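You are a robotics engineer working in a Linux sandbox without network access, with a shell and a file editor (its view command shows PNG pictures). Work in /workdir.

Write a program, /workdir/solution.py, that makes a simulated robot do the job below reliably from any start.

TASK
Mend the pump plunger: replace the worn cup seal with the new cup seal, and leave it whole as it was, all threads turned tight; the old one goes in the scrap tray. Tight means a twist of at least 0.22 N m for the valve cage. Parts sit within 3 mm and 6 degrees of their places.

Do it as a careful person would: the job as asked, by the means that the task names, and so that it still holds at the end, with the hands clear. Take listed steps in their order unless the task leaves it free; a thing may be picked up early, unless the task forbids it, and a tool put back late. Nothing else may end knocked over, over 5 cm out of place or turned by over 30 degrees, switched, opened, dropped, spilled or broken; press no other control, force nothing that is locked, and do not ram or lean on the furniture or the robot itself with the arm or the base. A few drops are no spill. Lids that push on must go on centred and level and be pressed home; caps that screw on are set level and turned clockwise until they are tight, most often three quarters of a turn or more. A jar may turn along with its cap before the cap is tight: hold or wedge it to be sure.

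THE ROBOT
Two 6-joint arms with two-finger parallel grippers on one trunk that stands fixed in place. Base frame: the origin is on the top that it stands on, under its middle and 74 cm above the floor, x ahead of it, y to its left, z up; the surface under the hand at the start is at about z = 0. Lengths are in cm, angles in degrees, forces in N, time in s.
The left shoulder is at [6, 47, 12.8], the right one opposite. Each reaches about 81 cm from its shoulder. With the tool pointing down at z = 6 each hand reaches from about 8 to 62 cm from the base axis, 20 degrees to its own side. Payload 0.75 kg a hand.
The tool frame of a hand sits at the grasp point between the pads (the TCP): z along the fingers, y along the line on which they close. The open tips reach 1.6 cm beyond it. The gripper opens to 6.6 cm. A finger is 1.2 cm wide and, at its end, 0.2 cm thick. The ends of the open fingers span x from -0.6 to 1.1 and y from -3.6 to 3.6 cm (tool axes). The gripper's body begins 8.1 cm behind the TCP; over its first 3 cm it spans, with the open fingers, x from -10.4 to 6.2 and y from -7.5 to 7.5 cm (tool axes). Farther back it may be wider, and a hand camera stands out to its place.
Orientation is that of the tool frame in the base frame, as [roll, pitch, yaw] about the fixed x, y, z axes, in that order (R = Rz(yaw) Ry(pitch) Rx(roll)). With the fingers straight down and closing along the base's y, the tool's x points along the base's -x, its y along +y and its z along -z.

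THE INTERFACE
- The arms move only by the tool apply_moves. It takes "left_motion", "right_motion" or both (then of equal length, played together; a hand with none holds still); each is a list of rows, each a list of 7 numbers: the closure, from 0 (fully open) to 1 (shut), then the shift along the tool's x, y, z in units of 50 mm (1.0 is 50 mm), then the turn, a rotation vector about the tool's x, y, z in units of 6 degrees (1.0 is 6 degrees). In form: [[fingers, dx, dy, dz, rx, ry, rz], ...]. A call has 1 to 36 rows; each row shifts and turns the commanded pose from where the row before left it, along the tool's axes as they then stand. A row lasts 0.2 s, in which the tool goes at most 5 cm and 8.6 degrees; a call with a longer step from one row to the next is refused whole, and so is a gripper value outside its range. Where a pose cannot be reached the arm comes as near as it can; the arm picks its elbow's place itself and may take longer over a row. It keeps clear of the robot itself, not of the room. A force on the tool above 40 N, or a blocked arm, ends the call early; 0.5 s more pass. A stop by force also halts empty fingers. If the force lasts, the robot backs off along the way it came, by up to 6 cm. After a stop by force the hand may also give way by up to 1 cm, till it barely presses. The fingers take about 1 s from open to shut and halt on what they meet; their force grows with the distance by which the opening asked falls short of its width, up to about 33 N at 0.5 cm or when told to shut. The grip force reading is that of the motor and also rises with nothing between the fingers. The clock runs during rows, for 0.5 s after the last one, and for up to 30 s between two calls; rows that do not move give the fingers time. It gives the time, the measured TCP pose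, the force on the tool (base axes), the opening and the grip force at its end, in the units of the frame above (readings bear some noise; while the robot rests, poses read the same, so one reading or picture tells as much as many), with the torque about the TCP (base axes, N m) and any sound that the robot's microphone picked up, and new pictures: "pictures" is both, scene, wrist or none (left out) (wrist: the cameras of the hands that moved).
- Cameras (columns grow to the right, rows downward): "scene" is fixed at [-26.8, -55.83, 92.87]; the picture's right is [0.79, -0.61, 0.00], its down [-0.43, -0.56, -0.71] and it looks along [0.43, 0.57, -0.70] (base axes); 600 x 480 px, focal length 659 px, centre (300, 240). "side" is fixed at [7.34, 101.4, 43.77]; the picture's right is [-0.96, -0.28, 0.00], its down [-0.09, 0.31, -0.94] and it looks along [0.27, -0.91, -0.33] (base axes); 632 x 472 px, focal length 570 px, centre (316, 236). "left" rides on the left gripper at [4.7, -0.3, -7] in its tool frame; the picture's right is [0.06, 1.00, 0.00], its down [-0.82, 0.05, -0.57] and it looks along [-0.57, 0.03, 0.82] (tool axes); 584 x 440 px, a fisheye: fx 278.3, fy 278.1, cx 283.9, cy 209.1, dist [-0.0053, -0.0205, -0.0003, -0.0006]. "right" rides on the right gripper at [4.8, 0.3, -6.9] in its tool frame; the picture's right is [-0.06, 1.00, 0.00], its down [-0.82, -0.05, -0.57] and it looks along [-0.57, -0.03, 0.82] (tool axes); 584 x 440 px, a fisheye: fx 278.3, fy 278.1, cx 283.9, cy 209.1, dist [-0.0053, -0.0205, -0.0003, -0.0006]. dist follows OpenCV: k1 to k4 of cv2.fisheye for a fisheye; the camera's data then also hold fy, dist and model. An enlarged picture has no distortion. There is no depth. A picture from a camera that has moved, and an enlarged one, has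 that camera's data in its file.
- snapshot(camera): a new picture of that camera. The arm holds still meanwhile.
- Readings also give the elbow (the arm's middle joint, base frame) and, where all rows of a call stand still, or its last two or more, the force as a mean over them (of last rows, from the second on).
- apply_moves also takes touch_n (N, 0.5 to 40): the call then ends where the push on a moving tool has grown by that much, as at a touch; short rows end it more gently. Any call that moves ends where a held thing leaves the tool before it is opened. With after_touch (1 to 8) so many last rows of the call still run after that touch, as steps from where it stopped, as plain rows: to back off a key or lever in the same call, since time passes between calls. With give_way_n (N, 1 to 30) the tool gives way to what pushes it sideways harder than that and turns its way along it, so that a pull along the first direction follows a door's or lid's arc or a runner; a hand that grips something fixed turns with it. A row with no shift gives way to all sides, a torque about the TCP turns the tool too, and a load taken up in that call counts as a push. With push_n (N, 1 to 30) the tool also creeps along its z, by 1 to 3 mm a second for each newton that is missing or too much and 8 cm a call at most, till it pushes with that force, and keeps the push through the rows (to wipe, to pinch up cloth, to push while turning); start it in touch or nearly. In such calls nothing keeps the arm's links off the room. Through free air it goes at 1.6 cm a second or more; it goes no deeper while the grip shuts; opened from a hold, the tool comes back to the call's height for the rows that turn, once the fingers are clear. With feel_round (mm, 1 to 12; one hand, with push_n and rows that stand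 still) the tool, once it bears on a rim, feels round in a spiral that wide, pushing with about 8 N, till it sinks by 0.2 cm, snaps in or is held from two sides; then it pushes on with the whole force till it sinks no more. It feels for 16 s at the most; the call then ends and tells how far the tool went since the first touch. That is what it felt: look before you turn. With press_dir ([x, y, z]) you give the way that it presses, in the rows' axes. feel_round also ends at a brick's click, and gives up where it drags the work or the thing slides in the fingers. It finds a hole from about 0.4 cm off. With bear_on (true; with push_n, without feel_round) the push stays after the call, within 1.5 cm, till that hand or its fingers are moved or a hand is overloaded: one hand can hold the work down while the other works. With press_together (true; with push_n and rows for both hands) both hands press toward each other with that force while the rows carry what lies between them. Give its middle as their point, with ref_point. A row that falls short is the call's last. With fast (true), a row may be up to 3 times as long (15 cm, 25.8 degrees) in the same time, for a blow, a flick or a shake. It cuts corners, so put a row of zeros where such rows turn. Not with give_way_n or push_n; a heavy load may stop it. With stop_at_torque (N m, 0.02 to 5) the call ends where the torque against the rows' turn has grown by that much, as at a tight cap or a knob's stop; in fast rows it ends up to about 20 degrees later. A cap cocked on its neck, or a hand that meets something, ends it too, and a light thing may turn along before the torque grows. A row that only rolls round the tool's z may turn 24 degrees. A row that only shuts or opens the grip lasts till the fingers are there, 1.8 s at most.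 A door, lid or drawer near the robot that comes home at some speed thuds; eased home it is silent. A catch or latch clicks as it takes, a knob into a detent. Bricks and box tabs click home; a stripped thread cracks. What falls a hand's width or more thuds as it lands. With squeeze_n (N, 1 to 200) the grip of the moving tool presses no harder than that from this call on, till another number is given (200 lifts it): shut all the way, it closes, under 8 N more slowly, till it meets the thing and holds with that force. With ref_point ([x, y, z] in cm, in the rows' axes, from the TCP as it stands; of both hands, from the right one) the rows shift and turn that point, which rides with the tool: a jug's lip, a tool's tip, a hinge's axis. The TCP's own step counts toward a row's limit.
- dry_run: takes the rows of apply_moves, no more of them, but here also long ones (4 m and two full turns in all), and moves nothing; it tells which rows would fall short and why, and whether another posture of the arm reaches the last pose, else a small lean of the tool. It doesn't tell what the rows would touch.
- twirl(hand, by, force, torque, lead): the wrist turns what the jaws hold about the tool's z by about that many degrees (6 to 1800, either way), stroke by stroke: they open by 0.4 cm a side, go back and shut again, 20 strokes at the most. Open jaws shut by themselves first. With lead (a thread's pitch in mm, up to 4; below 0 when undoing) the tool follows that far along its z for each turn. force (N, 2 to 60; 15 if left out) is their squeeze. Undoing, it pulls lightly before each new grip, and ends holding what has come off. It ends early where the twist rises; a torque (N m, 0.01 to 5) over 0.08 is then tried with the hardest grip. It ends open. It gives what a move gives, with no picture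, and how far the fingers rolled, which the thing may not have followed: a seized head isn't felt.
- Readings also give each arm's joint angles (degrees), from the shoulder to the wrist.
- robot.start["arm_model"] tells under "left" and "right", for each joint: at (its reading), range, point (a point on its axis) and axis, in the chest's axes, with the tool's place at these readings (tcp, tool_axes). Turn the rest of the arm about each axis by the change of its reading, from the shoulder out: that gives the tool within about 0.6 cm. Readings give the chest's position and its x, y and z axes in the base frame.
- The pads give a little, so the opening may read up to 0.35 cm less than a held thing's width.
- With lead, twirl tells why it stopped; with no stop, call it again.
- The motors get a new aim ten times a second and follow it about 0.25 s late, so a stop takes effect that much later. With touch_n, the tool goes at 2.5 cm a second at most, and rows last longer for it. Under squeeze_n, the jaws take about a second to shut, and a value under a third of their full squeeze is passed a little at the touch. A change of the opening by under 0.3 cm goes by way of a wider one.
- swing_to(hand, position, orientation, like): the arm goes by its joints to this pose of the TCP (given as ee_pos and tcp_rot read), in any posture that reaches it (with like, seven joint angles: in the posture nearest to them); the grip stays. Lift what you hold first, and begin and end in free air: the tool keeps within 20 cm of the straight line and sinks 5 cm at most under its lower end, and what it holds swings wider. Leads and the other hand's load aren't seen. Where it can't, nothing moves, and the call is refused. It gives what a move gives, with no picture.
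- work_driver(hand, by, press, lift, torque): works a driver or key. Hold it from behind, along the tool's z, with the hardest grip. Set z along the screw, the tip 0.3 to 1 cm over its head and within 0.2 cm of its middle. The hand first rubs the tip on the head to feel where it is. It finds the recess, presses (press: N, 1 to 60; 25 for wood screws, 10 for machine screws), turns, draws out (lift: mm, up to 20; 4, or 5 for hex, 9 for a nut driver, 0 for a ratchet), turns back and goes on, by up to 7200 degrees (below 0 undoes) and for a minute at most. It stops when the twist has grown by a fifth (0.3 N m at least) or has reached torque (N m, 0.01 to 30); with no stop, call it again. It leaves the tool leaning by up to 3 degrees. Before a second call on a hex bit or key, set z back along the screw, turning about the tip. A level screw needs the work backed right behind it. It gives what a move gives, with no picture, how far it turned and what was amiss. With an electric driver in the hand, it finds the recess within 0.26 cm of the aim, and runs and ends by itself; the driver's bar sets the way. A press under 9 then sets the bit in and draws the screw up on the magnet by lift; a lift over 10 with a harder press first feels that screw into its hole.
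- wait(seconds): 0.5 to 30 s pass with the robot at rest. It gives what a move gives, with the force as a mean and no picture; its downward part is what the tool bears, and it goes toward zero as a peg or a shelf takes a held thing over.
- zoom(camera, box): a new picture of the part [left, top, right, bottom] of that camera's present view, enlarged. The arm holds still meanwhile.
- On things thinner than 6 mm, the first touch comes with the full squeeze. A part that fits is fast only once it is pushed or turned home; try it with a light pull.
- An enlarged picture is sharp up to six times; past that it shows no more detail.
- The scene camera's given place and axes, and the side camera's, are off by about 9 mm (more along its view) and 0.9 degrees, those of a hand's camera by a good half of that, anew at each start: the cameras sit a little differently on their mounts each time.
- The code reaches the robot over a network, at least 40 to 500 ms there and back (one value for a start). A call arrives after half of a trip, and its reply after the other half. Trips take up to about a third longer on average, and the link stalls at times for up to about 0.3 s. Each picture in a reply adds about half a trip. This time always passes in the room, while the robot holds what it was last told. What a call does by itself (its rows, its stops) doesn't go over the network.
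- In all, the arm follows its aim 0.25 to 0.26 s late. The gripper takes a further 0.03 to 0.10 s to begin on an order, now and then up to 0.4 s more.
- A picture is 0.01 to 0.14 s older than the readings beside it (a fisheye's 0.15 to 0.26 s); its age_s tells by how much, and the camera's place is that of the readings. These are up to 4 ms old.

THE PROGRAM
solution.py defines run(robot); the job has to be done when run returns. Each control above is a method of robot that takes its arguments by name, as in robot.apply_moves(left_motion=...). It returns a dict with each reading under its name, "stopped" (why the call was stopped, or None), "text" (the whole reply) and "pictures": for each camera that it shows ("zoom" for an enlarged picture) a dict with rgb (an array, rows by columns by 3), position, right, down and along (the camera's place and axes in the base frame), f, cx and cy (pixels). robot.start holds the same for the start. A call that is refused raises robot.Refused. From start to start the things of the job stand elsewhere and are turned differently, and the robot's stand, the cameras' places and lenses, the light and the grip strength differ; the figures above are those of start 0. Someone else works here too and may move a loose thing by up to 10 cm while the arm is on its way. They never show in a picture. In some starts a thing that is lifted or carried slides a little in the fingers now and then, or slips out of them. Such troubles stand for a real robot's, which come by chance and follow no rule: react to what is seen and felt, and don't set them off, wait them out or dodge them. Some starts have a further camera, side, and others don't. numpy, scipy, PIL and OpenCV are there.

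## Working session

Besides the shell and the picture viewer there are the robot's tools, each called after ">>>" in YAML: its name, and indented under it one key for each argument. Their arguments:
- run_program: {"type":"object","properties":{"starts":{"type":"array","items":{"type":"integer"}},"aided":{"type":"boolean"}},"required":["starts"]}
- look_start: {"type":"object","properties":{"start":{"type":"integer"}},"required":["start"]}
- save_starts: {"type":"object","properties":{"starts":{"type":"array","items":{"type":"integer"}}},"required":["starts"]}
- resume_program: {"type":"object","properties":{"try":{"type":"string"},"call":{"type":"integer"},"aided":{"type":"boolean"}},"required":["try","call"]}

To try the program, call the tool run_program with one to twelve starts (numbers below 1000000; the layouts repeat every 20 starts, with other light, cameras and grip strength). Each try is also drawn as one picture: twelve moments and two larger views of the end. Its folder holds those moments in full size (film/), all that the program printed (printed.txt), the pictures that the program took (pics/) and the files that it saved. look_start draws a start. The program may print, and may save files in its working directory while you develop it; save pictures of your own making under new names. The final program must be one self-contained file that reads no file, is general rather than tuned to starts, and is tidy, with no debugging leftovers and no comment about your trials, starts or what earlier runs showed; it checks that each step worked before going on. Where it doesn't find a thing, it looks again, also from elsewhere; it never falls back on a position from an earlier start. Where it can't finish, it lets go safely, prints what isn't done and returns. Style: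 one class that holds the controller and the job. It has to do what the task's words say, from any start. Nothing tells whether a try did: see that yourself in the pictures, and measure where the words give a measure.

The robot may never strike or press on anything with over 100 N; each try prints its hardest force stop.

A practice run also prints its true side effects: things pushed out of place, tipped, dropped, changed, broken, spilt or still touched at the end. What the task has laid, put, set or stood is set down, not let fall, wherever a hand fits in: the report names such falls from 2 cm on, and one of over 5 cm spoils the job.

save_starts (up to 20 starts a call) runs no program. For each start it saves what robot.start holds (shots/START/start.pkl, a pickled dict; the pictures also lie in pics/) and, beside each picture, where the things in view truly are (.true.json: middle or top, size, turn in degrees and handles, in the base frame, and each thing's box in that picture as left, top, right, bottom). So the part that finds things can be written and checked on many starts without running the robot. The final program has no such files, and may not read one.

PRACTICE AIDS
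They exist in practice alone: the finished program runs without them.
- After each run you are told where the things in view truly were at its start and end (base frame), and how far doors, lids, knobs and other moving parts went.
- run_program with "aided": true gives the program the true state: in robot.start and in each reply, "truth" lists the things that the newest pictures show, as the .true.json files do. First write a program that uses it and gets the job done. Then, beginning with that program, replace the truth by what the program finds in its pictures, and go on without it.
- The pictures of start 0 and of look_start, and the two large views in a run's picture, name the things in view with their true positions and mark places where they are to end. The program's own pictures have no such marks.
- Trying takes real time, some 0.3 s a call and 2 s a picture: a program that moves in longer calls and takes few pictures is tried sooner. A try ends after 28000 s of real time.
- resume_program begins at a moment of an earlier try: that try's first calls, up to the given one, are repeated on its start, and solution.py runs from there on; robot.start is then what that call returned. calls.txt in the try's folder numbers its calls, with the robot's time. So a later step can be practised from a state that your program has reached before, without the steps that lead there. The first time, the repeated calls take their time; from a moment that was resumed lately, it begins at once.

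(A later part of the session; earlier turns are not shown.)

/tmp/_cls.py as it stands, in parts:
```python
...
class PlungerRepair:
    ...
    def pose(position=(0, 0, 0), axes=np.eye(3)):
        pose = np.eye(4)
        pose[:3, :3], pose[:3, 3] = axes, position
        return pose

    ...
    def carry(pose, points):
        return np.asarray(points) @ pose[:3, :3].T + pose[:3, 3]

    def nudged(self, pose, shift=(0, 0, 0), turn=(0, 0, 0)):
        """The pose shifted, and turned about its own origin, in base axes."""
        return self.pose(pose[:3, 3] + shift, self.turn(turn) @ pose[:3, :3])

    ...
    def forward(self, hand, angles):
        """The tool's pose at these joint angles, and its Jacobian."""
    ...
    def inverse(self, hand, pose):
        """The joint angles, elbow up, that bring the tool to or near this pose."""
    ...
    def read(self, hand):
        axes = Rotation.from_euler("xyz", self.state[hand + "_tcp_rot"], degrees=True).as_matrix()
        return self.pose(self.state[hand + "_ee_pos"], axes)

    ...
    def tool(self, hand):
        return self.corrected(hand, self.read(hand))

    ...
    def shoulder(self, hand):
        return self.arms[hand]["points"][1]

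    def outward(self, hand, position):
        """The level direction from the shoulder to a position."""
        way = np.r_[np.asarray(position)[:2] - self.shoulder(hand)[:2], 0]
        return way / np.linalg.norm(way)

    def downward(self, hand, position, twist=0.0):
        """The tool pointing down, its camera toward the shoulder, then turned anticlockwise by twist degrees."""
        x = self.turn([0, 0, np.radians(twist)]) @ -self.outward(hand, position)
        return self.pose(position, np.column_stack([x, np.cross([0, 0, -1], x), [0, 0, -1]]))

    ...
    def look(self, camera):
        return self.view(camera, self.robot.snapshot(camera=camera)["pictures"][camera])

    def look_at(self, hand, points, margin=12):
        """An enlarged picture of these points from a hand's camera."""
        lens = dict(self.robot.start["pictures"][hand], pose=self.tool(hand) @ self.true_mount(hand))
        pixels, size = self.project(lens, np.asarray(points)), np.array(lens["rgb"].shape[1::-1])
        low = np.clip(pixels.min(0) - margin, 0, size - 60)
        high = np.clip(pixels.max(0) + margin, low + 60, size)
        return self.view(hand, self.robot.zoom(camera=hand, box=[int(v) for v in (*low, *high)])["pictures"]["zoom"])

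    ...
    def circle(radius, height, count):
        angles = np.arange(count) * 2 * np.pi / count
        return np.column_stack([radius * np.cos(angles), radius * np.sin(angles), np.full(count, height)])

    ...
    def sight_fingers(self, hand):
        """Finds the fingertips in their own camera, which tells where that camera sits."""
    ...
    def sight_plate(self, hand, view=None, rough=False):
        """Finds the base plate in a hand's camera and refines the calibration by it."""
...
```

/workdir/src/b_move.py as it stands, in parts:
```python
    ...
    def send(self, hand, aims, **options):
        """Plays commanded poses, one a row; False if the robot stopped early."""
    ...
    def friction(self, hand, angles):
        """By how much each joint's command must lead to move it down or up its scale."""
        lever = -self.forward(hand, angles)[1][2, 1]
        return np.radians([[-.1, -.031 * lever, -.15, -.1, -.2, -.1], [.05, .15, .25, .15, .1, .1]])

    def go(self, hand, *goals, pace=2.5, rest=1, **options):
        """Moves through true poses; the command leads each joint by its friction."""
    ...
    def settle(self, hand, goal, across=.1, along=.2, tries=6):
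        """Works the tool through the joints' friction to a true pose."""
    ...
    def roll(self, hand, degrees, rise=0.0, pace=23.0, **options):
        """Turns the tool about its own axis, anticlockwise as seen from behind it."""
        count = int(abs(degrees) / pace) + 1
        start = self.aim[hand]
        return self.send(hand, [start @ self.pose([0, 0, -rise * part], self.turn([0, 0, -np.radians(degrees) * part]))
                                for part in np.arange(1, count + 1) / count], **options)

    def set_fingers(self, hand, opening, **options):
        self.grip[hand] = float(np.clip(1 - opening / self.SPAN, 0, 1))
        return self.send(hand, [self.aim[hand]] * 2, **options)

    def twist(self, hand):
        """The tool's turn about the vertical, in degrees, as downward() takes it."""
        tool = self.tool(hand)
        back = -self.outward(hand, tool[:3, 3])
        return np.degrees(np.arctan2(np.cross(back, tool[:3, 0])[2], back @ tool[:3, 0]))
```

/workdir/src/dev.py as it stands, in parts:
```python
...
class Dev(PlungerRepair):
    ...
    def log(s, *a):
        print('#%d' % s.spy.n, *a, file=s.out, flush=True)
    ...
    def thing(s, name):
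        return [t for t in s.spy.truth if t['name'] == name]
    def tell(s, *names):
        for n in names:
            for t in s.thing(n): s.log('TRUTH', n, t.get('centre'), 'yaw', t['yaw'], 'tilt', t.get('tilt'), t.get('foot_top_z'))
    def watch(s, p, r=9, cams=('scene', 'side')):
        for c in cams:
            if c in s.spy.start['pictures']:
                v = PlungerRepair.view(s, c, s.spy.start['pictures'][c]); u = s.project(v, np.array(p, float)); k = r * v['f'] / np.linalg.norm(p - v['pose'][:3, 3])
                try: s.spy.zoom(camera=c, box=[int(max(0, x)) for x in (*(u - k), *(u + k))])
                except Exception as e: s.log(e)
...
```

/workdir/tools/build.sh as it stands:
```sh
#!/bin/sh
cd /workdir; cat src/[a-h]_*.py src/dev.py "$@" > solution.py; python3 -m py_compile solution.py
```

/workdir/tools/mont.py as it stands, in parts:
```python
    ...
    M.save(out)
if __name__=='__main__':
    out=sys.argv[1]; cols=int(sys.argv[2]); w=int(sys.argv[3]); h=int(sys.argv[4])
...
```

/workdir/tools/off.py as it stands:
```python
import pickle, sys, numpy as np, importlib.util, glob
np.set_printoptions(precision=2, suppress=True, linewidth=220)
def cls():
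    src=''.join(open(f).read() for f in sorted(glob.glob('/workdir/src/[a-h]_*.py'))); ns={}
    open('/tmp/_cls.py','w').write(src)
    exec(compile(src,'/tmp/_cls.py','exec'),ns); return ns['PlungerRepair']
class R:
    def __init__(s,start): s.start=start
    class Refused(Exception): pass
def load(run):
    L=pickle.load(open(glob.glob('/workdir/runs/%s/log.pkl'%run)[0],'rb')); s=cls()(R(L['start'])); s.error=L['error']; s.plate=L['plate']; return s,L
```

```bash
cd /workdir; cat > tools/lg.sh <<'E'
#!/bin/sh
sed -e 's/ \+/ /g' -e 's/\. apply //' -e 's/\[ /[/g' -e 's/lag \[[^]]*\] \[[^]]*\] //' /workdir/runs/$1/log.txt
E
chmod +x tools/lg.sh; tools/lg.sh 006_start13 | grep -E "PULL|SIGHT" | cut -c1-200;  tools/lg.sh 006_start13 | awk -F'[# ]' '$2>=100 && $2<=122 || $2>=158' | cut -c1-190; ls runs/006_start0/pics | wc -l
```

```text
#3 SIGHT fingers right innov [0.04 0.13 0.34] [0.22 -0.06 -0.29] share 1.00 | q [0. 0. 0. 0. 0. 0.] cam [-0.04 -0.13 -0.34] [-0.16 0.01 0.3 ] sh [0. 0. 0.] plate [30.8 -5.3 0. ]
#4 SIGHT plate right innov [-1.4 0.95 0.25] [1.35 1.78 -0.7 ] share 1.00 | q [0. 0.16 0.13 -2.26 0.02 0. ] cam [-0.04 -0.13 -0.34] [-0.15 0.01 0.3 ] sh [-0. 0. -0.] plate [31.06 -5.49 0. ]
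#6 SIGHT plate right innov [-0.05 0.04 -0.12] [0.09 -0.08 -0.06] share 1.00 | q [-0.01 -0.09 0.53 -2.3 -0.13 -0.38] cam [-0.04 -0.13 -0.35] [-0.19 0. 0.28] sh [-0. 0. 0.04] plate [30.96 -5.55 -0.04]
#8 SIGHT plate right innov [-0.07 0.27 -0.03] [0.47 0.45 -0.02] share 1.00 | q [-0. -0.26 0.81 -2.81 -0.31 -0.36] cam [-0.03 -0.21 -0.34] [-0.61 -0.06 0.09] sh [-0. 0. 0.05] plate [31.15 -5.63 -0.05]
#10 SIGHT fingers right innov [-0.02 0. 0.04] [-0.19 -0.17 -0.14] share 0.20 | q [-0. -0.26 0.84 -2.82 -0.33 -0.37] cam [-0.02 -0.21 -0.36] [-0.62 -0.09 0.11] sh [-0. 0. 0.05] plate [31.15 -5.64 -0.05
#12 SIGHT plate right innov [-0.02 0.02 -0.01] [0.1 -0.45 -0. ] share 1.00 | q [-0. -0.25 0.81 -2.73 -0.19 -0.34] cam [-0.02 -0.21 -0.36] [-0.61 -0.1 0.11] sh [0. -0. 0.05] plate [31.04 -5.68 -0.05]
#20 SIGHT plate right innov [-0. 0.02 0.06] [-0.07 -0.17 -0.02] share 1.00 | q [0. -0.1 0.62 -2.73 -0.17 -0.42] cam [-0.02 -0.21 -0.36] [-0.6 -0.1 0.12] sh [-0. -0. 0.06] plate [31.08 -5.6 -0.06]
#28 PULL 268.9976082195483 0.023558936698609756
#38 PULL 568.3163231669564 0.021211420528484126
#48 PULL 867.6073678425658 0.02123231671902559
#57 PULL 1167.1083256891827 0.009794318925962386
#65 PULL 1467.2222051925655 0.7495355513329258
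#92 SIGHT plate right innov [-0.11 -0.14 0.02] [-0.06 -0.24 -0.04] share 1.00 | q [-0.01 0.58 -0.6 -2.64 0.45 -0.37] cam [-0.02 -0.21 -0.36] [-0.6 -0.11 0.11] sh [0. -0. 0.01] plate [31.14 -5.4 -0.01]
#94 SIGHT plate right innov [0.01 0.01 0.02] [0.28 -0.12 0.02] share 1.00 | q [-0.01 0.58 -0.54 -2.65 0.42 -0.37] cam [-0.02 -0.21 -0.36] [-0.6 -0.1 0.11] sh [-0. 0. 0.02] plate [31.13 -5.41 -0.02]
#106 SIGHT plate right innov [-0.01 0.02 -0. ] [-0.11 0.28 0.01] share 1.00 | q [-0. 0.63 -0.62 -2.67 0.42 -0.37] cam [-0.03 -0.21 -0.36] [-0.61 -0.09 0.11] sh [-0. 0. 0.02] plate [31.16 -5.38 -0.02]
#100 r n2 t 160.9 p [23.33 -18.39 7.03] tilt [0.01 0.45] F [0.0, 1.3, 5.9] M [-0.31, 0.14, 0.02] op 4.6 0.1 j6 -0.3 
#101 r n2 t 162.7 p [23.28 -18.46 6.83] tilt [-0.21 0.11] F [-1.9, -3.5, 2.4] M [0.31, -0.12, -0.01] op 2.89 32.7 j6 -0.3 
#102 TRUTH valve cage [23.1, -17.7, 3.6] yaw 149.0 tilt 0 [0.0, 7.1]
#103 r n8 t 166.0 p [23.17 -18.52 21.51] tilt [-0.47 -0.68] F [1.4, 1.1, -8.9] M [0.23, 0.01, 0.03] op 2.89 32.9 j6 0.6 
#104 r n7 t 168.3 p [23.23 -18.59 21.68] tilt [-0.16 -0.54] F [0.1, -0.1, -8.8] M [-0.1, 0.01, 0.04] op 2.89 32.7 j6 -148.9 
#105 r n8 t 171.0 p [30.96 -5.73 20.19] tilt [-0.13 -0.06] F [-10.9, -16.6, -11.0] M [0.24, -0.17, -0.03] op 2.89 32.6 j6 -150.2 
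#106 SIGHT plate right innov [-0.01 0.02 -0. ] [-0.11 0.28 0.01] share 1.00 | q [-0. 0.63 -0.62 -2.67 0.42 -0.37] cam [-0.03 -0.21 -0.36] [-0.61 -0.09 0.11] sh [-0. 0. 0.02] plate [31.16 -5.
#107 r n2 t 173.3 p [31.17 -5.44 19.22] tilt [-0.03 -0.12] F [0.0, -1.8, 1.0] M [-0.2, 0.16, 0.02] op 2.89 32.9 j6 -149.8 
#108 TRUTH valve cage [30.2, -5.3, 15.6] yaw -61.0 tilt 2 [12.0, 19.2]
#111 r n4 t 177.1 p [31.17 -5.44 18.41] tilt [-0.16 -0.3 ] F [2.5, 4.8, 4.0] M [-0.24, 0.17, 0.04] op 2.89 33.3 j6 -149.8 
#112 TRUTH valve cage [30.1, -5.3, 14.8] yaw -61.0 tilt 2 [11.2, 18.4]
#113 r n3 t 179.4 p [31.23 -5.37 17.7 ] tilt [-0.03 -0.12] F [6.3, 10.3, 2.0] M [-0.18, 0.11, -0.02] op 2.89 33.3 j6 -149.8 
#114 TRUTH valve cage [30.2, -5.2, 14.1] yaw -61.0 tilt 2 [10.5, 17.7]
#115 r n3 t 181.7 p [31.27 -5.33 17.42] tilt [-0.03 -0.12] F [5.3, 9.1, 4.4] M [-0.22, 0.09, -0.02] op 2.89 32.8 j6 -149.8 
#116 TRUTH valve cage [30.3, -5.2, 13.8] yaw -61.0 tilt 2 [10.2, 17.5]
#117 r n3 t 184.0 p [31.48 -5.21 17.13] tilt [0.36 0.43] F [10.7, 15.9, 11.7] M [-0.35, 0.18, -0.01] op 2.89 33.1 j6 -149.9 
#118 TRUTH valve cage [30.5, -5.0, 13.5] yaw -60.0 tilt 0 [10.0, 17.1]
#119 r n4 t 186.5 p [31.47 -5.23 17.12] tilt [0.78 1.12] F [9.8, 15.7, 14.8] M [-0.53, 0.04, 0.06] op 2.89 33.2 j6 -149.9 
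#120 TRUTH valve cage [30.5, -5.0, 13.5] yaw -60.0 tilt 0 [10.0, 17.1]
#121 r n9 t 190.4 p [31.25 -5.8 17.05] tilt [0.23 -0.02] F [-0.9, -5.6, 11.7] M [-0.18, 0.02, 0.15] op 2.89 33.1 j6 -50.2 
#122 TRUTH valve cage [30.5, -5.0, 13.5] yaw -160.0 tilt 0 [9.9, 17.0]
#158 TRUTH valve cage [30.5, -5.0, 12.8] yaw 82.0 tilt 0 [9.3, 16.4]
#159 r n9 t 264.5 p [30.93 -5.44 15.46] tilt [0.18 0.02] F [-3.2, -2.3, 4.6] M [-0.7, 0.1, 0.11] op 3.72 33.0 j6 49.4 
#160 TRUTH valve cage [30.5, -5.0, 12.8] yaw -18.0 tilt 0 [9.2, 16.3]
#161 r n9 t 267.9 p [30.66 -4.53 15.43] tilt [0.36 1.83] F [-2.3, 0.2, -0.2] M [0.19, -0.02, -0.07] op 3.44 22.8 j6 124.2 stopped in row 8 (right hand): the torque grew by the amount asked; 
#162 TRUTH valve cage [30.5, -5.0, 12.7] yaw -76.0 tilt 0 [9.2, 16.3]
#163 r n4 t 270.5 p [30.64 -4.51 15.43] tilt [0.31 1.91] F [1.0, 5.8, -0.3] M [-0.02, -0.04, -0.01] op 3.36 29.5 j6 124.2 
#164 r n1 t 271.7 p [30.64 -4.46 15.44] tilt [0.37 2.05] F [3.0, 9.0, 3.6] M [-0.22, 0.12, 0.06] op 3.34 28.4 j6 125.7 
#165 r n3 t 273.3 p [30.64 -4.45 15.44] tilt [0.37 2.05] F [3.4, 8.9, 1.6] M [-0.2, 0.18, 0.08] op 3.35 28.1 j6 125.8 
#166 r n1 t 274.5 p [30.64 -4.41 15.45] tilt [0.42 2.19] F [-0.4, 2.0, -0.8] M [-0.21, 0.12, 0.2] op 3.3 27.0 j6 127.1 
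#167 r n3 t 276.1 p [30.65 -4.4 15.45] tilt [0.43 2.19] F [-0.4, 2.3, -0.3] M [0.28, -0.1, 0.05] op 3.31 27.0 j6 127.3 
#168 r n1 t 278.0 p [30.65 -4.33 15.46] tilt [0.44 2.31] F [4.0, 12.9, 0.6] M [-0.17, 0.03, 0.2] op 3.25 31.7 j6 129.3 
#169 r n3 t 279.6 p [30.65 -4.33 15.46] tilt [0.44 2.31] F [4.7, 11.1, 0.6] M [-0.14, 0.01, 0.18] op 3.25 31.8 j6 129.3 
#170 r n1 t 281.4 p [30.49 -3.72 15.57] tilt [0.77 3.7 ] F [4.7, 12.2, -5.8] M [-0.61, 0.91, 0.33] op 2.09 30.0 j6 131.4 
#171 r n3 t 282.9 p [30.51 -3.67 15.6 ] tilt [0.86 3.74] F [5.1, 14.7, 1.0] M [0.35, 0.26, 0.19] op 1.92 33.1 j6 131.4 
#172 TRUTH valve cage [30.5, -5.0, 12.7] yaw -76.0 tilt 0 [9.2, 16.3]
#173 r n2 t 285.3 p [30.72 -4.67 15.55] tilt [0.26 1.52] F [-0.4, 1.0, -0.7] M [0.31, -0.06, 0.01] op 4.61 0.0 j6 131.8 
#174 r n3 t 286.9 p [30.75 -5.02 20.68] tilt [0.05 1.14] F [-9.4, -14.2, -7.5] M [0.21, -0.26, -0.03] op 4.61 0.0 j6 132.0 
#175 TRUTH valve cage [30.5, -5.0, 12.7] yaw -76.0 tilt 0 [9.2, 16.3]
132
```

```bash
cd /workdir; cat > tools/vw.py <<'E'
import sys; sys.path.insert(0,'/workdir/tools')
import pickle, glob, cv2, numpy as np
def sheet(out, ims, cols, w, labels=None):
    rows=(len(ims)+cols-1)//cols; S=np.zeros((rows*w,cols*w,3),np.uint8)
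    for i,im in enumerate(ims):
        k=w/max(im.shape[:2]); im=cv2.resize(np.ascontiguousarray(im),None,fx=k,fy=k,interpolation=cv2.INTER_AREA if k<1 else cv2.INTER_CUBIC)[:w,:w]
        if labels: cv2.putText(im,str(labels[i]),(3,14),0,.45,(0,0,0),3); cv2.putText(im,str(labels[i]),(3,14),0,.45,(255,255,0),1)
        S[i//cols*w:i//cols*w+im.shape[0], i%cols*w:i%cols*w+im.shape[1]]=im
    cv2.imwrite(out,S[...,::-1])
if __name__=='__main__':
    L=pickle.load(open(glob.glob('/workdir/runs/%s/log.pkl'%sys.argv[1])[0],'rb'))
    ns=[int(x) for x in sys.argv[4:]]
    V=[v for n in ns for v in L['views'] if v['n']==n]
    sheet('/workdir/pics/v.png',[v['rgb'] for v in V],int(sys.argv[2]),int(sys.argv[3]),[v['n'] for v in V])
E
python3 tools/vw.py 006_start0 4 380 71 73 79 87 91 93 95 96 112 114 120 129
```

```text
(no output)
```

View /workdir/pics/v.png

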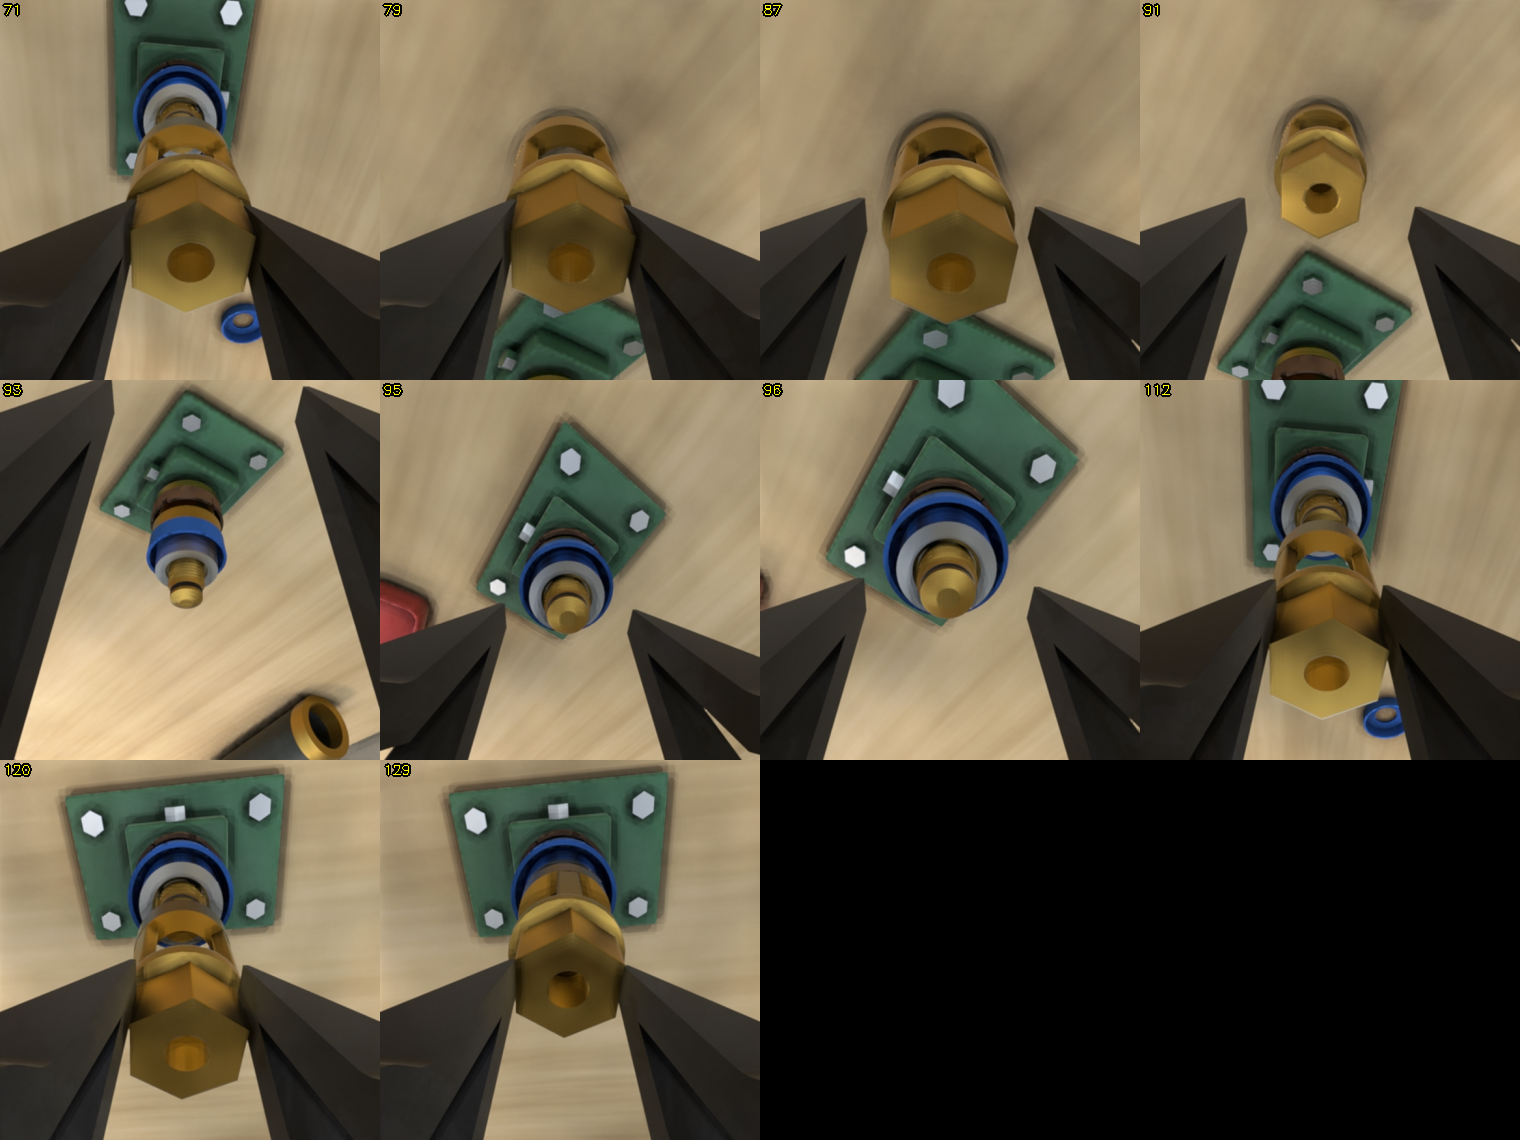

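```bash
cd /workdir; cat > tools/lags.py <<'E'
import sys; sys.path.insert(0,'/workdir/tools')
from off import *
rows=[]
for run in sys.argv[1:]:
    s,L=load(run); prev={}
    for n,name,k,r,aim in L['calls']:
        if name!='apply_moves': continue
        h='left' if 'left_motion' in k else 'right'
        s.state=r; q=s.inverse(h,s.read(h)); J=s.forward(h,q)[1]; q=np.degrees(q); c=np.degrees(s.inverse(h,aim[h]))
        if h in prev and not r['stopped']: rows.append((run,-J[2,1],-J[2,2],q-prev[h],c-q,n))
        prev[h]=q
for j in range(6):
    for sg in (1,-1):
        v=np.array([(r[1],r[4][j],abs(r[3][j])) for r in rows if sg*r[3][j]>.4]).reshape(-1,3)
        out=''
        for lo,hi in ((0,30),(30,40),(40,47),(47,53),(53,70)):
            for a,b in ((0,3),(3,999)):
                w=v[(v[:,0]>=lo)&(v[:,0]<hi)&(v[:,2]>a)&(v[:,2]<b),1]
                out+=' %5.2f±%.2f(%3d)'%(np.median(w),w.std(),len(w)) if len(w) else ' '*16
            out+=' |'
        print('J%d %+d'%(j+1,sg),out)
E
python3 tools/lags.py 006_start0; python3 tools/lags.py 006_start13
```

```text
J1 +1                                  | -0.13±0.00(  1)                 |  0.09±0.00(  1)                 |                                 |                                 |
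J1 -1                                  |  0.10±0.00(  1)                 |                                 | -0.12±0.00(  1)                 |                                 |
J2 +1                                  |  0.39±0.21(  5)  0.30±0.00(  1) |  0.30±0.00(  1)  0.76±0.00(  1) | -0.41±0.47(  7)  0.26±0.43(  3) |                                 |
J2 -1                                  |                 -1.41±0.25(  5) |                                 | -1.63±0.15(  4)                 |                                 |
J3 +1                                  |  0.35±0.12(  5)  0.23±0.44(  4) |                                 |  0.26±0.44( 14)  0.28±0.00(  1) |                                 |
J3 -1                                  |                 -0.80±0.29(  3) | -0.32±0.00(  1) -1.44±0.00(  1) | -0.25±0.39( 12) -0.71±0.50(  4) |                                 |
J4 +1                                  |  0.22±0.00(  1)                 |                  0.45±0.00(  1) |                                 |                                 |
J4 -1                                  |  0.12±0.00(  1)                 |                                 |  0.17±0.00(  1)                 |                                 |
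J5 +1                                  |                  0.36±0.19(  3) |                                 | -0.07±0.36( 11)  0.24±0.34(  4) |                                 |
J5 -1                                  | -0.22±0.08(  6) -0.24±0.31(  5) |                  0.35±0.00(  1) | -0.22±0.44( 14) -0.03±0.00(  1) |                                 |
J6 +1                                  |  0.01±0.25(  2)  0.80±0.00(  1) |                  0.21±0.00(  1) |  0.19±0.22( 10)  0.77±0.26( 13) |                                 |
J6 -1                                  |  0.03±0.00(  1)                 |                 -0.43±0.14(  2) | -0.27±1.17( 13) -0.65±0.17( 22) |                                 |
J1 +1                                  |                                 |                                 | -0.33±0.00(  1)                 |                                 |
J1 -1                                  |                                 |                                 |  0.01±0.11(  2)                 |                                 |
J2 +1                                  |  0.60±0.14(  7)  0.76±0.00(  1) |                  0.54±0.00(  1) |  0.33±0.34(  4)  0.46±0.21(  3) |                                 |
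J2 -1                                  |                 -1.29±0.22(  5) |                                 | -0.81±0.96(  2)                 |                                 |
J3 +1                                  |  0.26±0.03(  3)  0.08±0.13(  4) |                                 |  0.29±0.52( 14)  0.26±0.00(  1) |                                 |
J3 -1                                  |                 -0.64±0.21(  3) |  0.36±0.00(  1) -0.27±0.00(  1) | -0.24±0.51( 10) -0.50±0.17(  4) |                                 |
J4 +1                                  |  0.04±0.06(  2)                 | -0.01±0.00(  1)                 | -0.19±0.26(  3)                 |                                 |
J4 -1                                  |                                 |                                 |  0.08±0.02(  2)                 |                                 |
J5 +1                                  |                  0.19±0.11(  3) |                                 | -0.14±0.62( 18)  0.30±0.31(  4) |                                 |
J5 -1                                  | -0.15±0.16(  6)  0.08±0.15(  5) |                 -0.40±0.00(  1) | -0.07±0.53( 17) -0.57±0.25(  2) |                                 |
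J6 +1                                  | -0.05±0.30(  3)                 |                  0.60±0.06(  2) |  0.34±0.37( 12)  0.70±0.16( 19) |                                 |
J6 -1                                  |  0.26±0.16(  4) -0.68±0.00(  1) | -0.00±0.00(  1) -0.80±0.00(  1) | -0.05±0.14(  8) -0.50±0.18( 12) |                                 |
```

```bash
cd /workdir; python3 - <<'E'
import re
s=open('src/b_move.py').read()
s=s.replace("[[-.1, -.031 * lever, -.15, -.1, -.2, -.1], [.05, .15, .25, .15, .1, .1]]","[[-.1, -.55 - .022 * lever, -.35, -.1, -.2, -.1], [.05, .25, .25, .15, .15, .1]]")
open('src/b_move.py','w').write(s)
E
cat > src/exp3.py <<'E'

def setup(s):
    S = np.array(s.thing('valve cage')[0]['centre']); S[2] = 0
    s.plate = s.pose(S + [.3, -.3, 0])
    h = min(s.HANDS, key=lambda h: np.linalg.norm(S - s.shoulder(h)))
    for k in s.HANDS: s.go(k, s.downward(k, [24, np.sign(s.shoulder(k)[1]) * 36, 33]))
    for c in ('scene', 'side', 'left', 'right'):
        if c in s.spy.start['pictures']: s.look(c)
    for k in sorted(s.HANDS, key=lambda k: k == h):
        sg = np.sign(s.shoulder(k)[1]); u = s.outward(k, S)
        s.go(k, s.downward(k, [18, sg * 22, 33])); s.look(k)
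        s.sight_fingers(k); s.sight_plate(k, rough=True)
        s.go(k, s.downward(k, [20, sg * 8, 32])); s.look(k); s.sight_plate(k, rough=True)
        if k != h: s.go(k, s.downward(k, [24, sg * 36, 33]))
    s.go(h, s.downward(h, S - 2 * u + [0, 0, 22])); s.sight_plate(h, rough=True)
    s.roll(h, 110); s.sight_plate(h, rough=True)
    s.set_fingers(h, 4.6); s.sight_fingers(h)
    s.roll(h, -220); s.sight_plate(h, rough=True)
    return h

def experiment(s):
    T0 = s.spy.truth
    h = setup(s); S = s.plate[:3, 3]; Z = np.array([0, 0, 1.])
    u = s.outward(h, S)
    ALL = ('valve cage', 'pressure ring', 'cup seal', 'seal spacer', 'worn cup seal')
    def peek(*names):
        s.look_at(h, np.vstack([s.carry(s.tool(h), s.circle(3.5, 0, 8)), s.carry(s.tool(h), s.circle(4, 9, 8))])); s.tell(*names)
    yaw = np.degrees(np.arctan2(s.plate[1, 0], s.plate[0, 0]) - np.arctan2(-u[1], -u[0]))
    tw = (yaw + 160) % 60 - 160
    s.roll(h, tw - s.twist(h))
    g = s.downward(h, S + [0, 0, 19], tw); s.settle(h, g); s.sight_plate(h)
    S = s.plate[:3, 3].copy()
    total = 0
    for i in range(7):
        s.settle(h, s.downward(h, S + (16.3 + total / 1800) * Z, tw), across=.15, along=.25)
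        s.set_fingers(h, 0); a = s.twist(h)
        s.roll(h, 150 - s.twist(h), rise=.15); total += s.twist(h) - a
        if total > 1250:
            T = s.tool(h); A = s.aim[h]; s.go(h, s.nudged(T, .8 * Z), pace=.4); rise = s.tool(h)[2, 3] - T[2, 3]
            s.log('PULL', total, rise); peek('valve cage')
            if rise > .35: break
            s.send(h, [A, A])
        s.set_fingers(h, 4.6); s.roll(h, -300); tw = s.twist(h)
    things = [(np.array(t['centre'])[:2], 9 if 'seal' in t['name'] else 13) for t in T0 if t['name'] in ('cup seal', 'scrap') and 'centre' in t] + [(S[:2], 14)]
    def spot():
        G = np.array([[x, y] for x in np.arange(10, S[0] - 1) for y in range(-36, 37)], float)
        r = np.linalg.norm(G - s.shoulder(h)[:2], axis=1); ok = (r > 22) & (r < 52)
        for c, d in things: ok &= np.linalg.norm(G - c, axis=1) > d
        if not ok.any():
            G = np.array([[x, y] for x in np.arange(10, S[0] + 8) for y in range(-36, 37)], float)
            r = np.linalg.norm(G - s.shoulder(h)[:2], axis=1); ok = (r > 18) & (r < 54)
            for c, d in things: ok &= np.linalg.norm(G - c, axis=1) > d - 1
        G = G[ok]; p = G[np.linalg.norm(G - (S - 14 * u)[:2], axis=1).argmin()]; things.append((p, 9))
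        return np.r_[p, 0]
    def at(P, z, pad=.3, tw=0): return s.downward(h, P + z * Z, tw) @ s.pose([-pad, 0, 0])
    def lift(z, pace=.5):
        T = s.tool(h); s.go(h, s.downward(h, np.r_[T[:2, 3], z], s.twist(h)), pace=pace)
    parts = [('valve cage', 9.2, 5.5), ('pressure ring', 7.2, 1.25), ('cup seal', 6.8, .35), ('seal spacer', 4.2, 1.4), ('worn cup seal', 3.8, .35)]
    spots = {}
    for name, seat, tip in parts:
        s.log('=== OFF', name); pad = 0 if name == 'valve cage' else .3; hz = tip + 1.6
        if name != 'valve cage':
            s.grip[h] = 0
            s.go(h, at(P, 16), at(S, 16)); peek(name)
            s.go(h, at(S, seat + hz + 1.2), pace=1.2); s.settle(h, at(S, seat + hz), along=.15); peek(name)
            s.set_fingers(h, 0); peek(name); hz = s.tool(h)[2, 3] - seat
        lift(13.8 + hz); peek(*ALL)
        if name == 'valve cage': s.roll(h, -150)
        P = spots[name] = spot()
        s.go(h, at(P, 14 + hz, pad), at(P, 1.5 + hz, pad)); peek(name)
        s.go(h, at(P, hz - .2, pad), pace=.4); s.set_fingers(h, 6.6); peek(name)
        lift(hz + 5, 1.2); peek(name)
    s.go(h, at(S - 12 * u, 12)); s.look_at(h, s.carry(s.plate, np.vstack([s.circle(3, 2, 8), s.circle(2, 12.5, 8)])))
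    s.go(h, at(S - 12 * u, 17), at(S - 3 * u, 17)); s.look_at(h, s.carry(s.plate, np.vstack([s.circle(3, 2, 8), s.circle(2, 12.5, 8)]))); s.watch(S + 8 * Z, 6)
    for name, seat, tip in parts[::-1]:
        s.log('=== ON', name); pad = 0 if name == 'valve cage' else .3; hz = tip + 1.6; P = spots[name]
        s.go(h, at(P, 17, pad), at(P, hz + 4, pad)); peek(name)
        s.go(h, at(P, hz + 1.2, pad), pace=1.2); s.settle(h, at(P, hz, pad), along=.15)
        s.set_fingers(h, 0); peek(name); hz = s.tool(h)[2, 3]
        lift(hz + 3, 1); peek(name)
        s.go(h, at(P, 14.5 + hz, pad), at(S, 14.5 + hz, pad)); s.settle(h, at(S, 13 + hz, pad)); peek(name)
        for z in (11, 9.5, 8, 6.5, 5):
            if z > seat + .8: s.go(h, at(S, z + hz, pad), pace=.4)
        s.go(h, at(S, seat + hz - .2 + (.8 if name == 'valve cage' else 0), pad), pace=.4); peek(name)
        s.set_fingers(h, 6.6); peek(name); lift(17 if name != 'valve cage' else 22, 1.5); peek(name)
    s.tell(*ALL)
E
tools/build.sh src/exp3.py
```

```text
(no output)
```

>>> run_program:
  starts: [0,1,2,3,4,6,8,13]
  aided: true

```text
start 0: the program ran to its end; ended at 423 s after 265 calls; force stops 0; side effects: none; picture: runs/007_start0/film.png
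truly, at the start (base frame, cm): cup seal middle [21.4, 27.6, 0.7], turned 76.0 degrees; seal spacer middle [30.5, 5.0, 5.5], turned -90.0 degrees; cup seal middle [30.5, 5.0, 7.5], turned -90.0 degrees; pressure ring middle [30.5, 5.0, 8.2], turned -90.0 degrees; valve cage middle [30.5, 5.0, 12.7], turned -90.0 degrees; worn cup seal middle [30.5, 5.0, 4.5], turned -90.0 degrees; scrap top [19.2, -11.8, 0.4], turned -83.0 degrees
truly, at the end (base frame, cm): cup seal middle [21.4, 27.6, 0.7], turned 76.0 degrees; seal spacer middle [30.5, 5.0, 5.5], turned -86.0 degrees; cup seal middle [30.5, 5.0, 7.5], turned -89.0 degrees; pressure ring middle [30.5, 4.9, 8.2], turned -89.0 degrees; valve cage middle [30.5, 5.0, 13.5], turned 152.0 degrees; worn cup seal middle [30.5, 4.9, 4.5], turned -89.0 degrees; scrap top [19.2, -11.8, 0.4], turned -83.0 degrees; scrap tray middle [19.2, -11.8, 1.4], turned -83.0 degrees

start 1: the program ran to its end; ended at 274 s after 205 calls; force stops 0; side effects: none; picture: runs/007_start1/film.png
truly, at the start (base frame, cm): cup seal middle [8.7, 18.8, 0.7], turned -58.0 degrees; seal spacer middle [20.5, 5.0, 5.5], turned -90.0 degrees; cup seal middle [20.5, 5.0, 7.5], turned -90.0 degrees; pressure ring middle [20.5, 5.0, 8.2], turned -90.0 degrees; valve cage middle [20.5, 5.0, 12.7], turned -90.0 degrees; worn cup seal middle [20.5, 5.0, 4.5], turned -90.0 degrees; scrap top [26.7, -21.1, 0.4], turned -116.0 degrees; pump plunger leaflet middle [47.4, 28.4, 13.3], turned -73.0 degrees; scrap tray middle [26.7, -21.1, 1.4], turned -116.0 degrees; pump cylinder middle [58.0, -31.0, 3.4], turned -82.0 degrees
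truly, at the end (base frame, cm): cup seal middle [8.7, 18.8, 0.7], turned -58.0 degrees; seal spacer middle [20.5, 5.0, 5.5], turned -92.0 degrees; cup seal middle [9.0, -3.1, 0.7], turned -106.0 degrees; pressure ring middle [18.4, 27.6, 1.0], turned -76.0 degrees; valve cage middle [17.2, 18.7, 3.6], turned 142.0 degrees; worn cup seal middle [20.5, 5.0, 4.5], turned -92.0 degrees; scrap top [26.7, -21.1, 0.4], turned -116.0 degrees; scrap tray middle [26.7, -21.1, 1.4], turned -116.0 degrees
n.py", line 183, in send
    self.state = self.robot.apply_moves(**{hand + "_motion": rows}, **options)
                 ~~~~~~~~~~~~~~~~~~~~~~^^^^^^^^^^^^^^^^^^^^^^^^^^^^^^^^^^^^^^^
  File "solution.py", line 463, in call
    r = f(**k); s.n += 1
           ~~~~~~~~~~~~^^
Refused: row 1 steps farther than a row can; nothing moved

start 2: the program ran to its end; ended at 394 s after 260 calls; force stops 0; side effects: none; picture: runs/007_start2/film.png
truly, at the start (base frame, cm): cup seal middle [9.8, 11.2, 0.7], turned -51.0 degrees; seal spacer middle [25.5, 5.0, 5.5], turned -90.0 degrees; cup seal middle [25.5, 5.0, 7.5], turned -90.0 degrees; pressure ring middle [25.5, 5.0, 8.2], turned -90.0 degrees; valve cage middle [25.5, 5.0, 12.7], turned -90.0 degrees; worn cup seal middle [25.5, 5.0, 4.5], turned -90.0 degrees; scrap top [16.4, -19.7, 0.4], turned -85.0 degrees; scrap tray middle [16.4, -19.7, 1.4], turned -85.0 degrees; pump plunger leaflet middle [55.4, 32.1, 13.3], turned -84.0 degrees
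truly, at the end (base frame, cm): cup seal middle [9.8, 11.2, 0.7], turned -51.0 degrees; seal spacer middle [25.5, 4.9, 5.5], turned -91.0 degrees; cup seal middle [25.4, 5.0, 7.5], turned -91.0 degrees; pressure ring middle [25.4, 5.0, 8.2], turned -91.0 degrees; valve cage middle [25.5, 5.0, 13.5], turned 145.0 degrees; worn cup seal middle [25.5, 5.0, 4.5], turned -91.0 degrees; scrap top [16.4, -19.7, 0.4], turned -85.0 degrees; scrap tray middle [16.4, -19.7, 1.4], turned -85.0 degrees; pump plunger leaflet middle [55.4, 32.1, 13.3], turned -84.0 degrees

start 3: the program ran to its end; ended at 385 s after 259 calls; force stops 2, the hardest at 46 N; side effects: none; picture: runs/007_start3/film.png
truly, at the start (base frame, cm): cup seal middle [21.5, 25.5, 0.7], turned 168.0 degrees; seal spacer middle [30.5, 5.0, 5.5], turned -90.0 degrees; cup seal middle [30.5, 5.0, 7.5], turned -90.0 degrees; pressure ring middle [30.5, 5.0, 8.2], turned -90.0 degrees; valve cage middle [30.5, 5.0, 12.7], turned -90.0 degrees; worn cup seal middle [30.5, 5.0, 4.5], turned -90.0 degrees; scrap top [25.8, -19.2, 0.4], turned -84.0 degrees; pump plunger leaflet middle [58.9, 25.6, 13.3], turned -110.0 degrees; scrap tray middle [25.8, -19.2, 1.4], turned -84.0 degrees
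truly, at the end (base frame, cm): cup seal middle [21.5, 25.5, 0.7], turned 168.0 degrees; seal spacer middle [30.4, 25.0, 1.3], turned -69.0 degrees; cup seal middle [30.5, 5.0, 5.8], turned -88.0 degrees; pressure ring middle [30.5, 5.0, 6.5], turned -88.0 degrees; valve cage middle [30.5, 5.0, 13.5], turned 150.0 degrees; worn cup seal middle [30.5, 5.0, 4.5], turned -87.0 degrees; scrap top [25.8, -19.2, 0.4], turned -84.0 degrees; scrap tray middle [25.8, -19.2, 1.4], turned -84.0 degrees; pump plunger leaflet middle [58.9, 25.6, 13.3], turned -110.0 degrees

start 4: the program ran to its end; ended at 418 s after 254 calls; force stops 0; side effects: none; picture: runs/007_start4/film.png
truly, at the start (base frame, cm): cup seal middle [18.7, 9.4, 0.7], turned -36.0 degrees; seal spacer middle [30.5, 10.0, 5.5], turned -90.0 degrees; cup seal middle [30.5, 10.0, 7.5], turned -90.0 degrees; pressure ring middle [30.5, 10.0, 8.2], turned -90.0 degrees; valve cage middle [30.5, 10.0, 12.7], turned -90.0 degrees; worn cup seal middle [30.5, 10.0, 4.5], turned -90.0 degrees; scrap top [32.6, -16.1, 0.4], turned -92.0 degrees; scrap tray middle [32.6, -16.1, 1.4], turned -92.0 degrees
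truly, at the end (base frame, cm): cup seal middle [18.7, 9.4, 0.7], turned -36.0 degrees; seal spacer middle [30.6, 10.0, 5.5], turned -90.0 degrees; cup seal middle [30.5, 9.9, 7.5], turned -89.0 degrees; pressure ring middle [30.5, 9.9, 8.2], turned -89.0 degrees; valve cage middle [30.5, 10.0, 13.5], turned 155.0 degrees; worn cup seal middle [30.5, 9.9, 4.5], turned -83.0 degrees; scrap top [32.6, -16.1, 0.4], turned -92.0 degrees; scrap tray middle [32.6, -16.1, 1.4], turned -92.0 degrees

start 6: the program ran to its end; ended at 175 s after 129 calls; force stops 0; side effects: pp worn is still touched; picture: runs/007_start6/film.png
truly, at the start (base frame, cm): cup seal middle [16.3, 20.0, 0.7], turned 112.0 degrees; seal spacer middle [15.5, -5.0, 5.5], turned -90.0 degrees; cup seal middle [15.5, -5.0, 7.5], turned -90.0 degrees; pressure ring middle [15.5, -5.0, 8.2], turned -90.0 degrees; valve cage middle [15.5, -5.0, 12.7], turned -90.0 degrees; worn cup seal middle [15.5, -5.0, 4.5], turned -90.0 degrees; scrap top [6.1, -25.0, 0.4], turned -75.0 degrees; pump cylinder middle [53.0, -41.0, 3.4], turned -82.0 degrees; pump plunger leaflet middle [47.8, 20.1, 13.3], turned -102.0 degrees; scrap tray middle [6.1, -25.0, 1.4], turned -75.0 degrees
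truly, at the end (base frame, cm): cup seal middle [16.3, 20.0, 0.7], turned 112.0 degrees; seal spacer middle [20.1, -33.5, 1.3], turned -125.0 degrees; cup seal middle [16.3, -26.4, 0.7], turned -104.0 degrees; pressure ring middle [20.2, -18.6, 1.0], turned -104.0 degrees; valve cage middle [23.9, -29.0, 1.9], turned -134.0 degrees; worn cup seal middle [15.4, -5.1, 15.3], turned -90.0 degrees; scrap top [6.1, -25.0, 0.4], turned -75.0 degrees; scrap tray middle [6.1, -25.0, 1.4], turned -75.0 degrees; pump plunger leaflet middle [47.8, 20.1, 13.3], turned -102.0 degrees
Traceback (most recent call last):
  File "solution.py", line 510, in run
    experiment(d)
    ~~~~~~~~~~^^^
  File "solution.py", line 583, in experiment
    P = spots[name] = spot()
                      ~~~~^^
  File "solution.py", line 567, in spot
    G = G[ok]; p = G[np.linalg.norm(G - (S - 14 * u)[:2], axis=1).argmin()]; things.append((p, 9))
                     ~~~~~~~~~~~~~~~~~~~~~~~~~~~~~~~~~~~~~~~~~~~~~~~~~~~^^
ValueError: attempt to get argmin of an empty sequence

start 8: the program ran to its end; ended at 364 s after 254 calls; force stops 0; side effects: none; picture: runs/007_start8/film.png
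truly, at the start (base frame, cm): cup seal middle [20.6, 25.4, 0.7], turned 53.0 degrees; seal spacer middle [25.5, -5.0, 5.5], turned -90.0 degrees; cup seal middle [25.5, -5.0, 7.5], turned -90.0 degrees; pressure ring middle [25.5, -5.0, 8.2], turned -90.0 degrees; valve cage middle [25.5, -5.0, 12.7], turned -90.0 degrees; worn cup seal middle [25.5, -5.0, 4.5], turned -90.0 degrees; scrap top [31.6, -22.8, 0.4], turned -121.0 degrees; scrap tray middle [31.6, -22.8, 1.4], turned -121.0 degrees; pump plunger leaflet middle [47.0, 31.3, 13.3], turned -104.0 degrees
truly, at the end (base frame, cm): cup seal middle [20.6, 25.4, 0.7], turned 53.0 degrees; seal spacer middle [25.5, -5.0, 5.5], turned -88.0 degrees; cup seal middle [25.5, -5.0, 7.5], turned -88.0 degrees; pressure ring middle [25.5, -4.9, 8.2], turned -88.0 degrees; valve cage middle [25.5, -5.0, 13.5], turned 155.0 degrees; worn cup seal middle [25.5, -5.0, 4.5], turned -89.0 degrees; scrap top [31.6, -22.8, 0.4], turned -121.0 degrees; scrap tray middle [31.6, -22.8, 1.4], turned -121.0 degrees; pump plunger leaflet middle [47.0, 31.3, 13.3], turned -104.0 degrees

start 13: the program ran to its end; ended at 446 s after 256 calls; force stops 5, the hardest at 59 N; side effects: none; picture: runs/007_start13/film.png
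truly, at the start (base frame, cm): cup seal middle [10.0, 17.3, 0.7], turned 78.0 degrees; seal spacer middle [30.5, -5.0, 5.5], turned -90.0 degrees; cup seal middle [30.5, -5.0, 7.5], turned -90.0 degrees; pressure ring middle [30.5, -5.0, 8.2], turned -90.0 degrees; valve cage middle [30.5, -5.0, 12.7], turned -90.0 degrees; worn cup seal middle [30.5, -5.0, 4.5], turned -90.0 degrees; scrap top [42.8, -13.4, 0.4], turned -120.0 degrees; scrap tray middle [42.8, -13.4, 1.4], turned -120.0 degrees; pump plunger leaflet middle [59.9, 29.8, 13.3], turned -92.0 degrees
truly, at the end (base frame, cm): cup seal middle [10.0, 17.3, 0.7], turned 78.0 degrees; seal spacer middle [30.4, -5.0, 5.5], turned -92.0 degrees; cup seal middle [30.5, -5.1, 7.5], turned -91.0 degrees; pressure ring middle [30.5, -5.0, 8.2], turned -91.0 degrees; valve cage middle [30.5, -5.0, 13.5], turned 150.0 degrees; worn cup seal middle [30.5, -4.9, 4.5], turned -92.0 degrees; scrap top [42.8, -13.4, 0.4], turned -120.0 degrees; scrap tray middle [42.8, -13.4, 1.4], turned -120.0 degrees; pump plunger leaflet middle [59.9, 29.8, 13.3], turned -92.0 degrees
```

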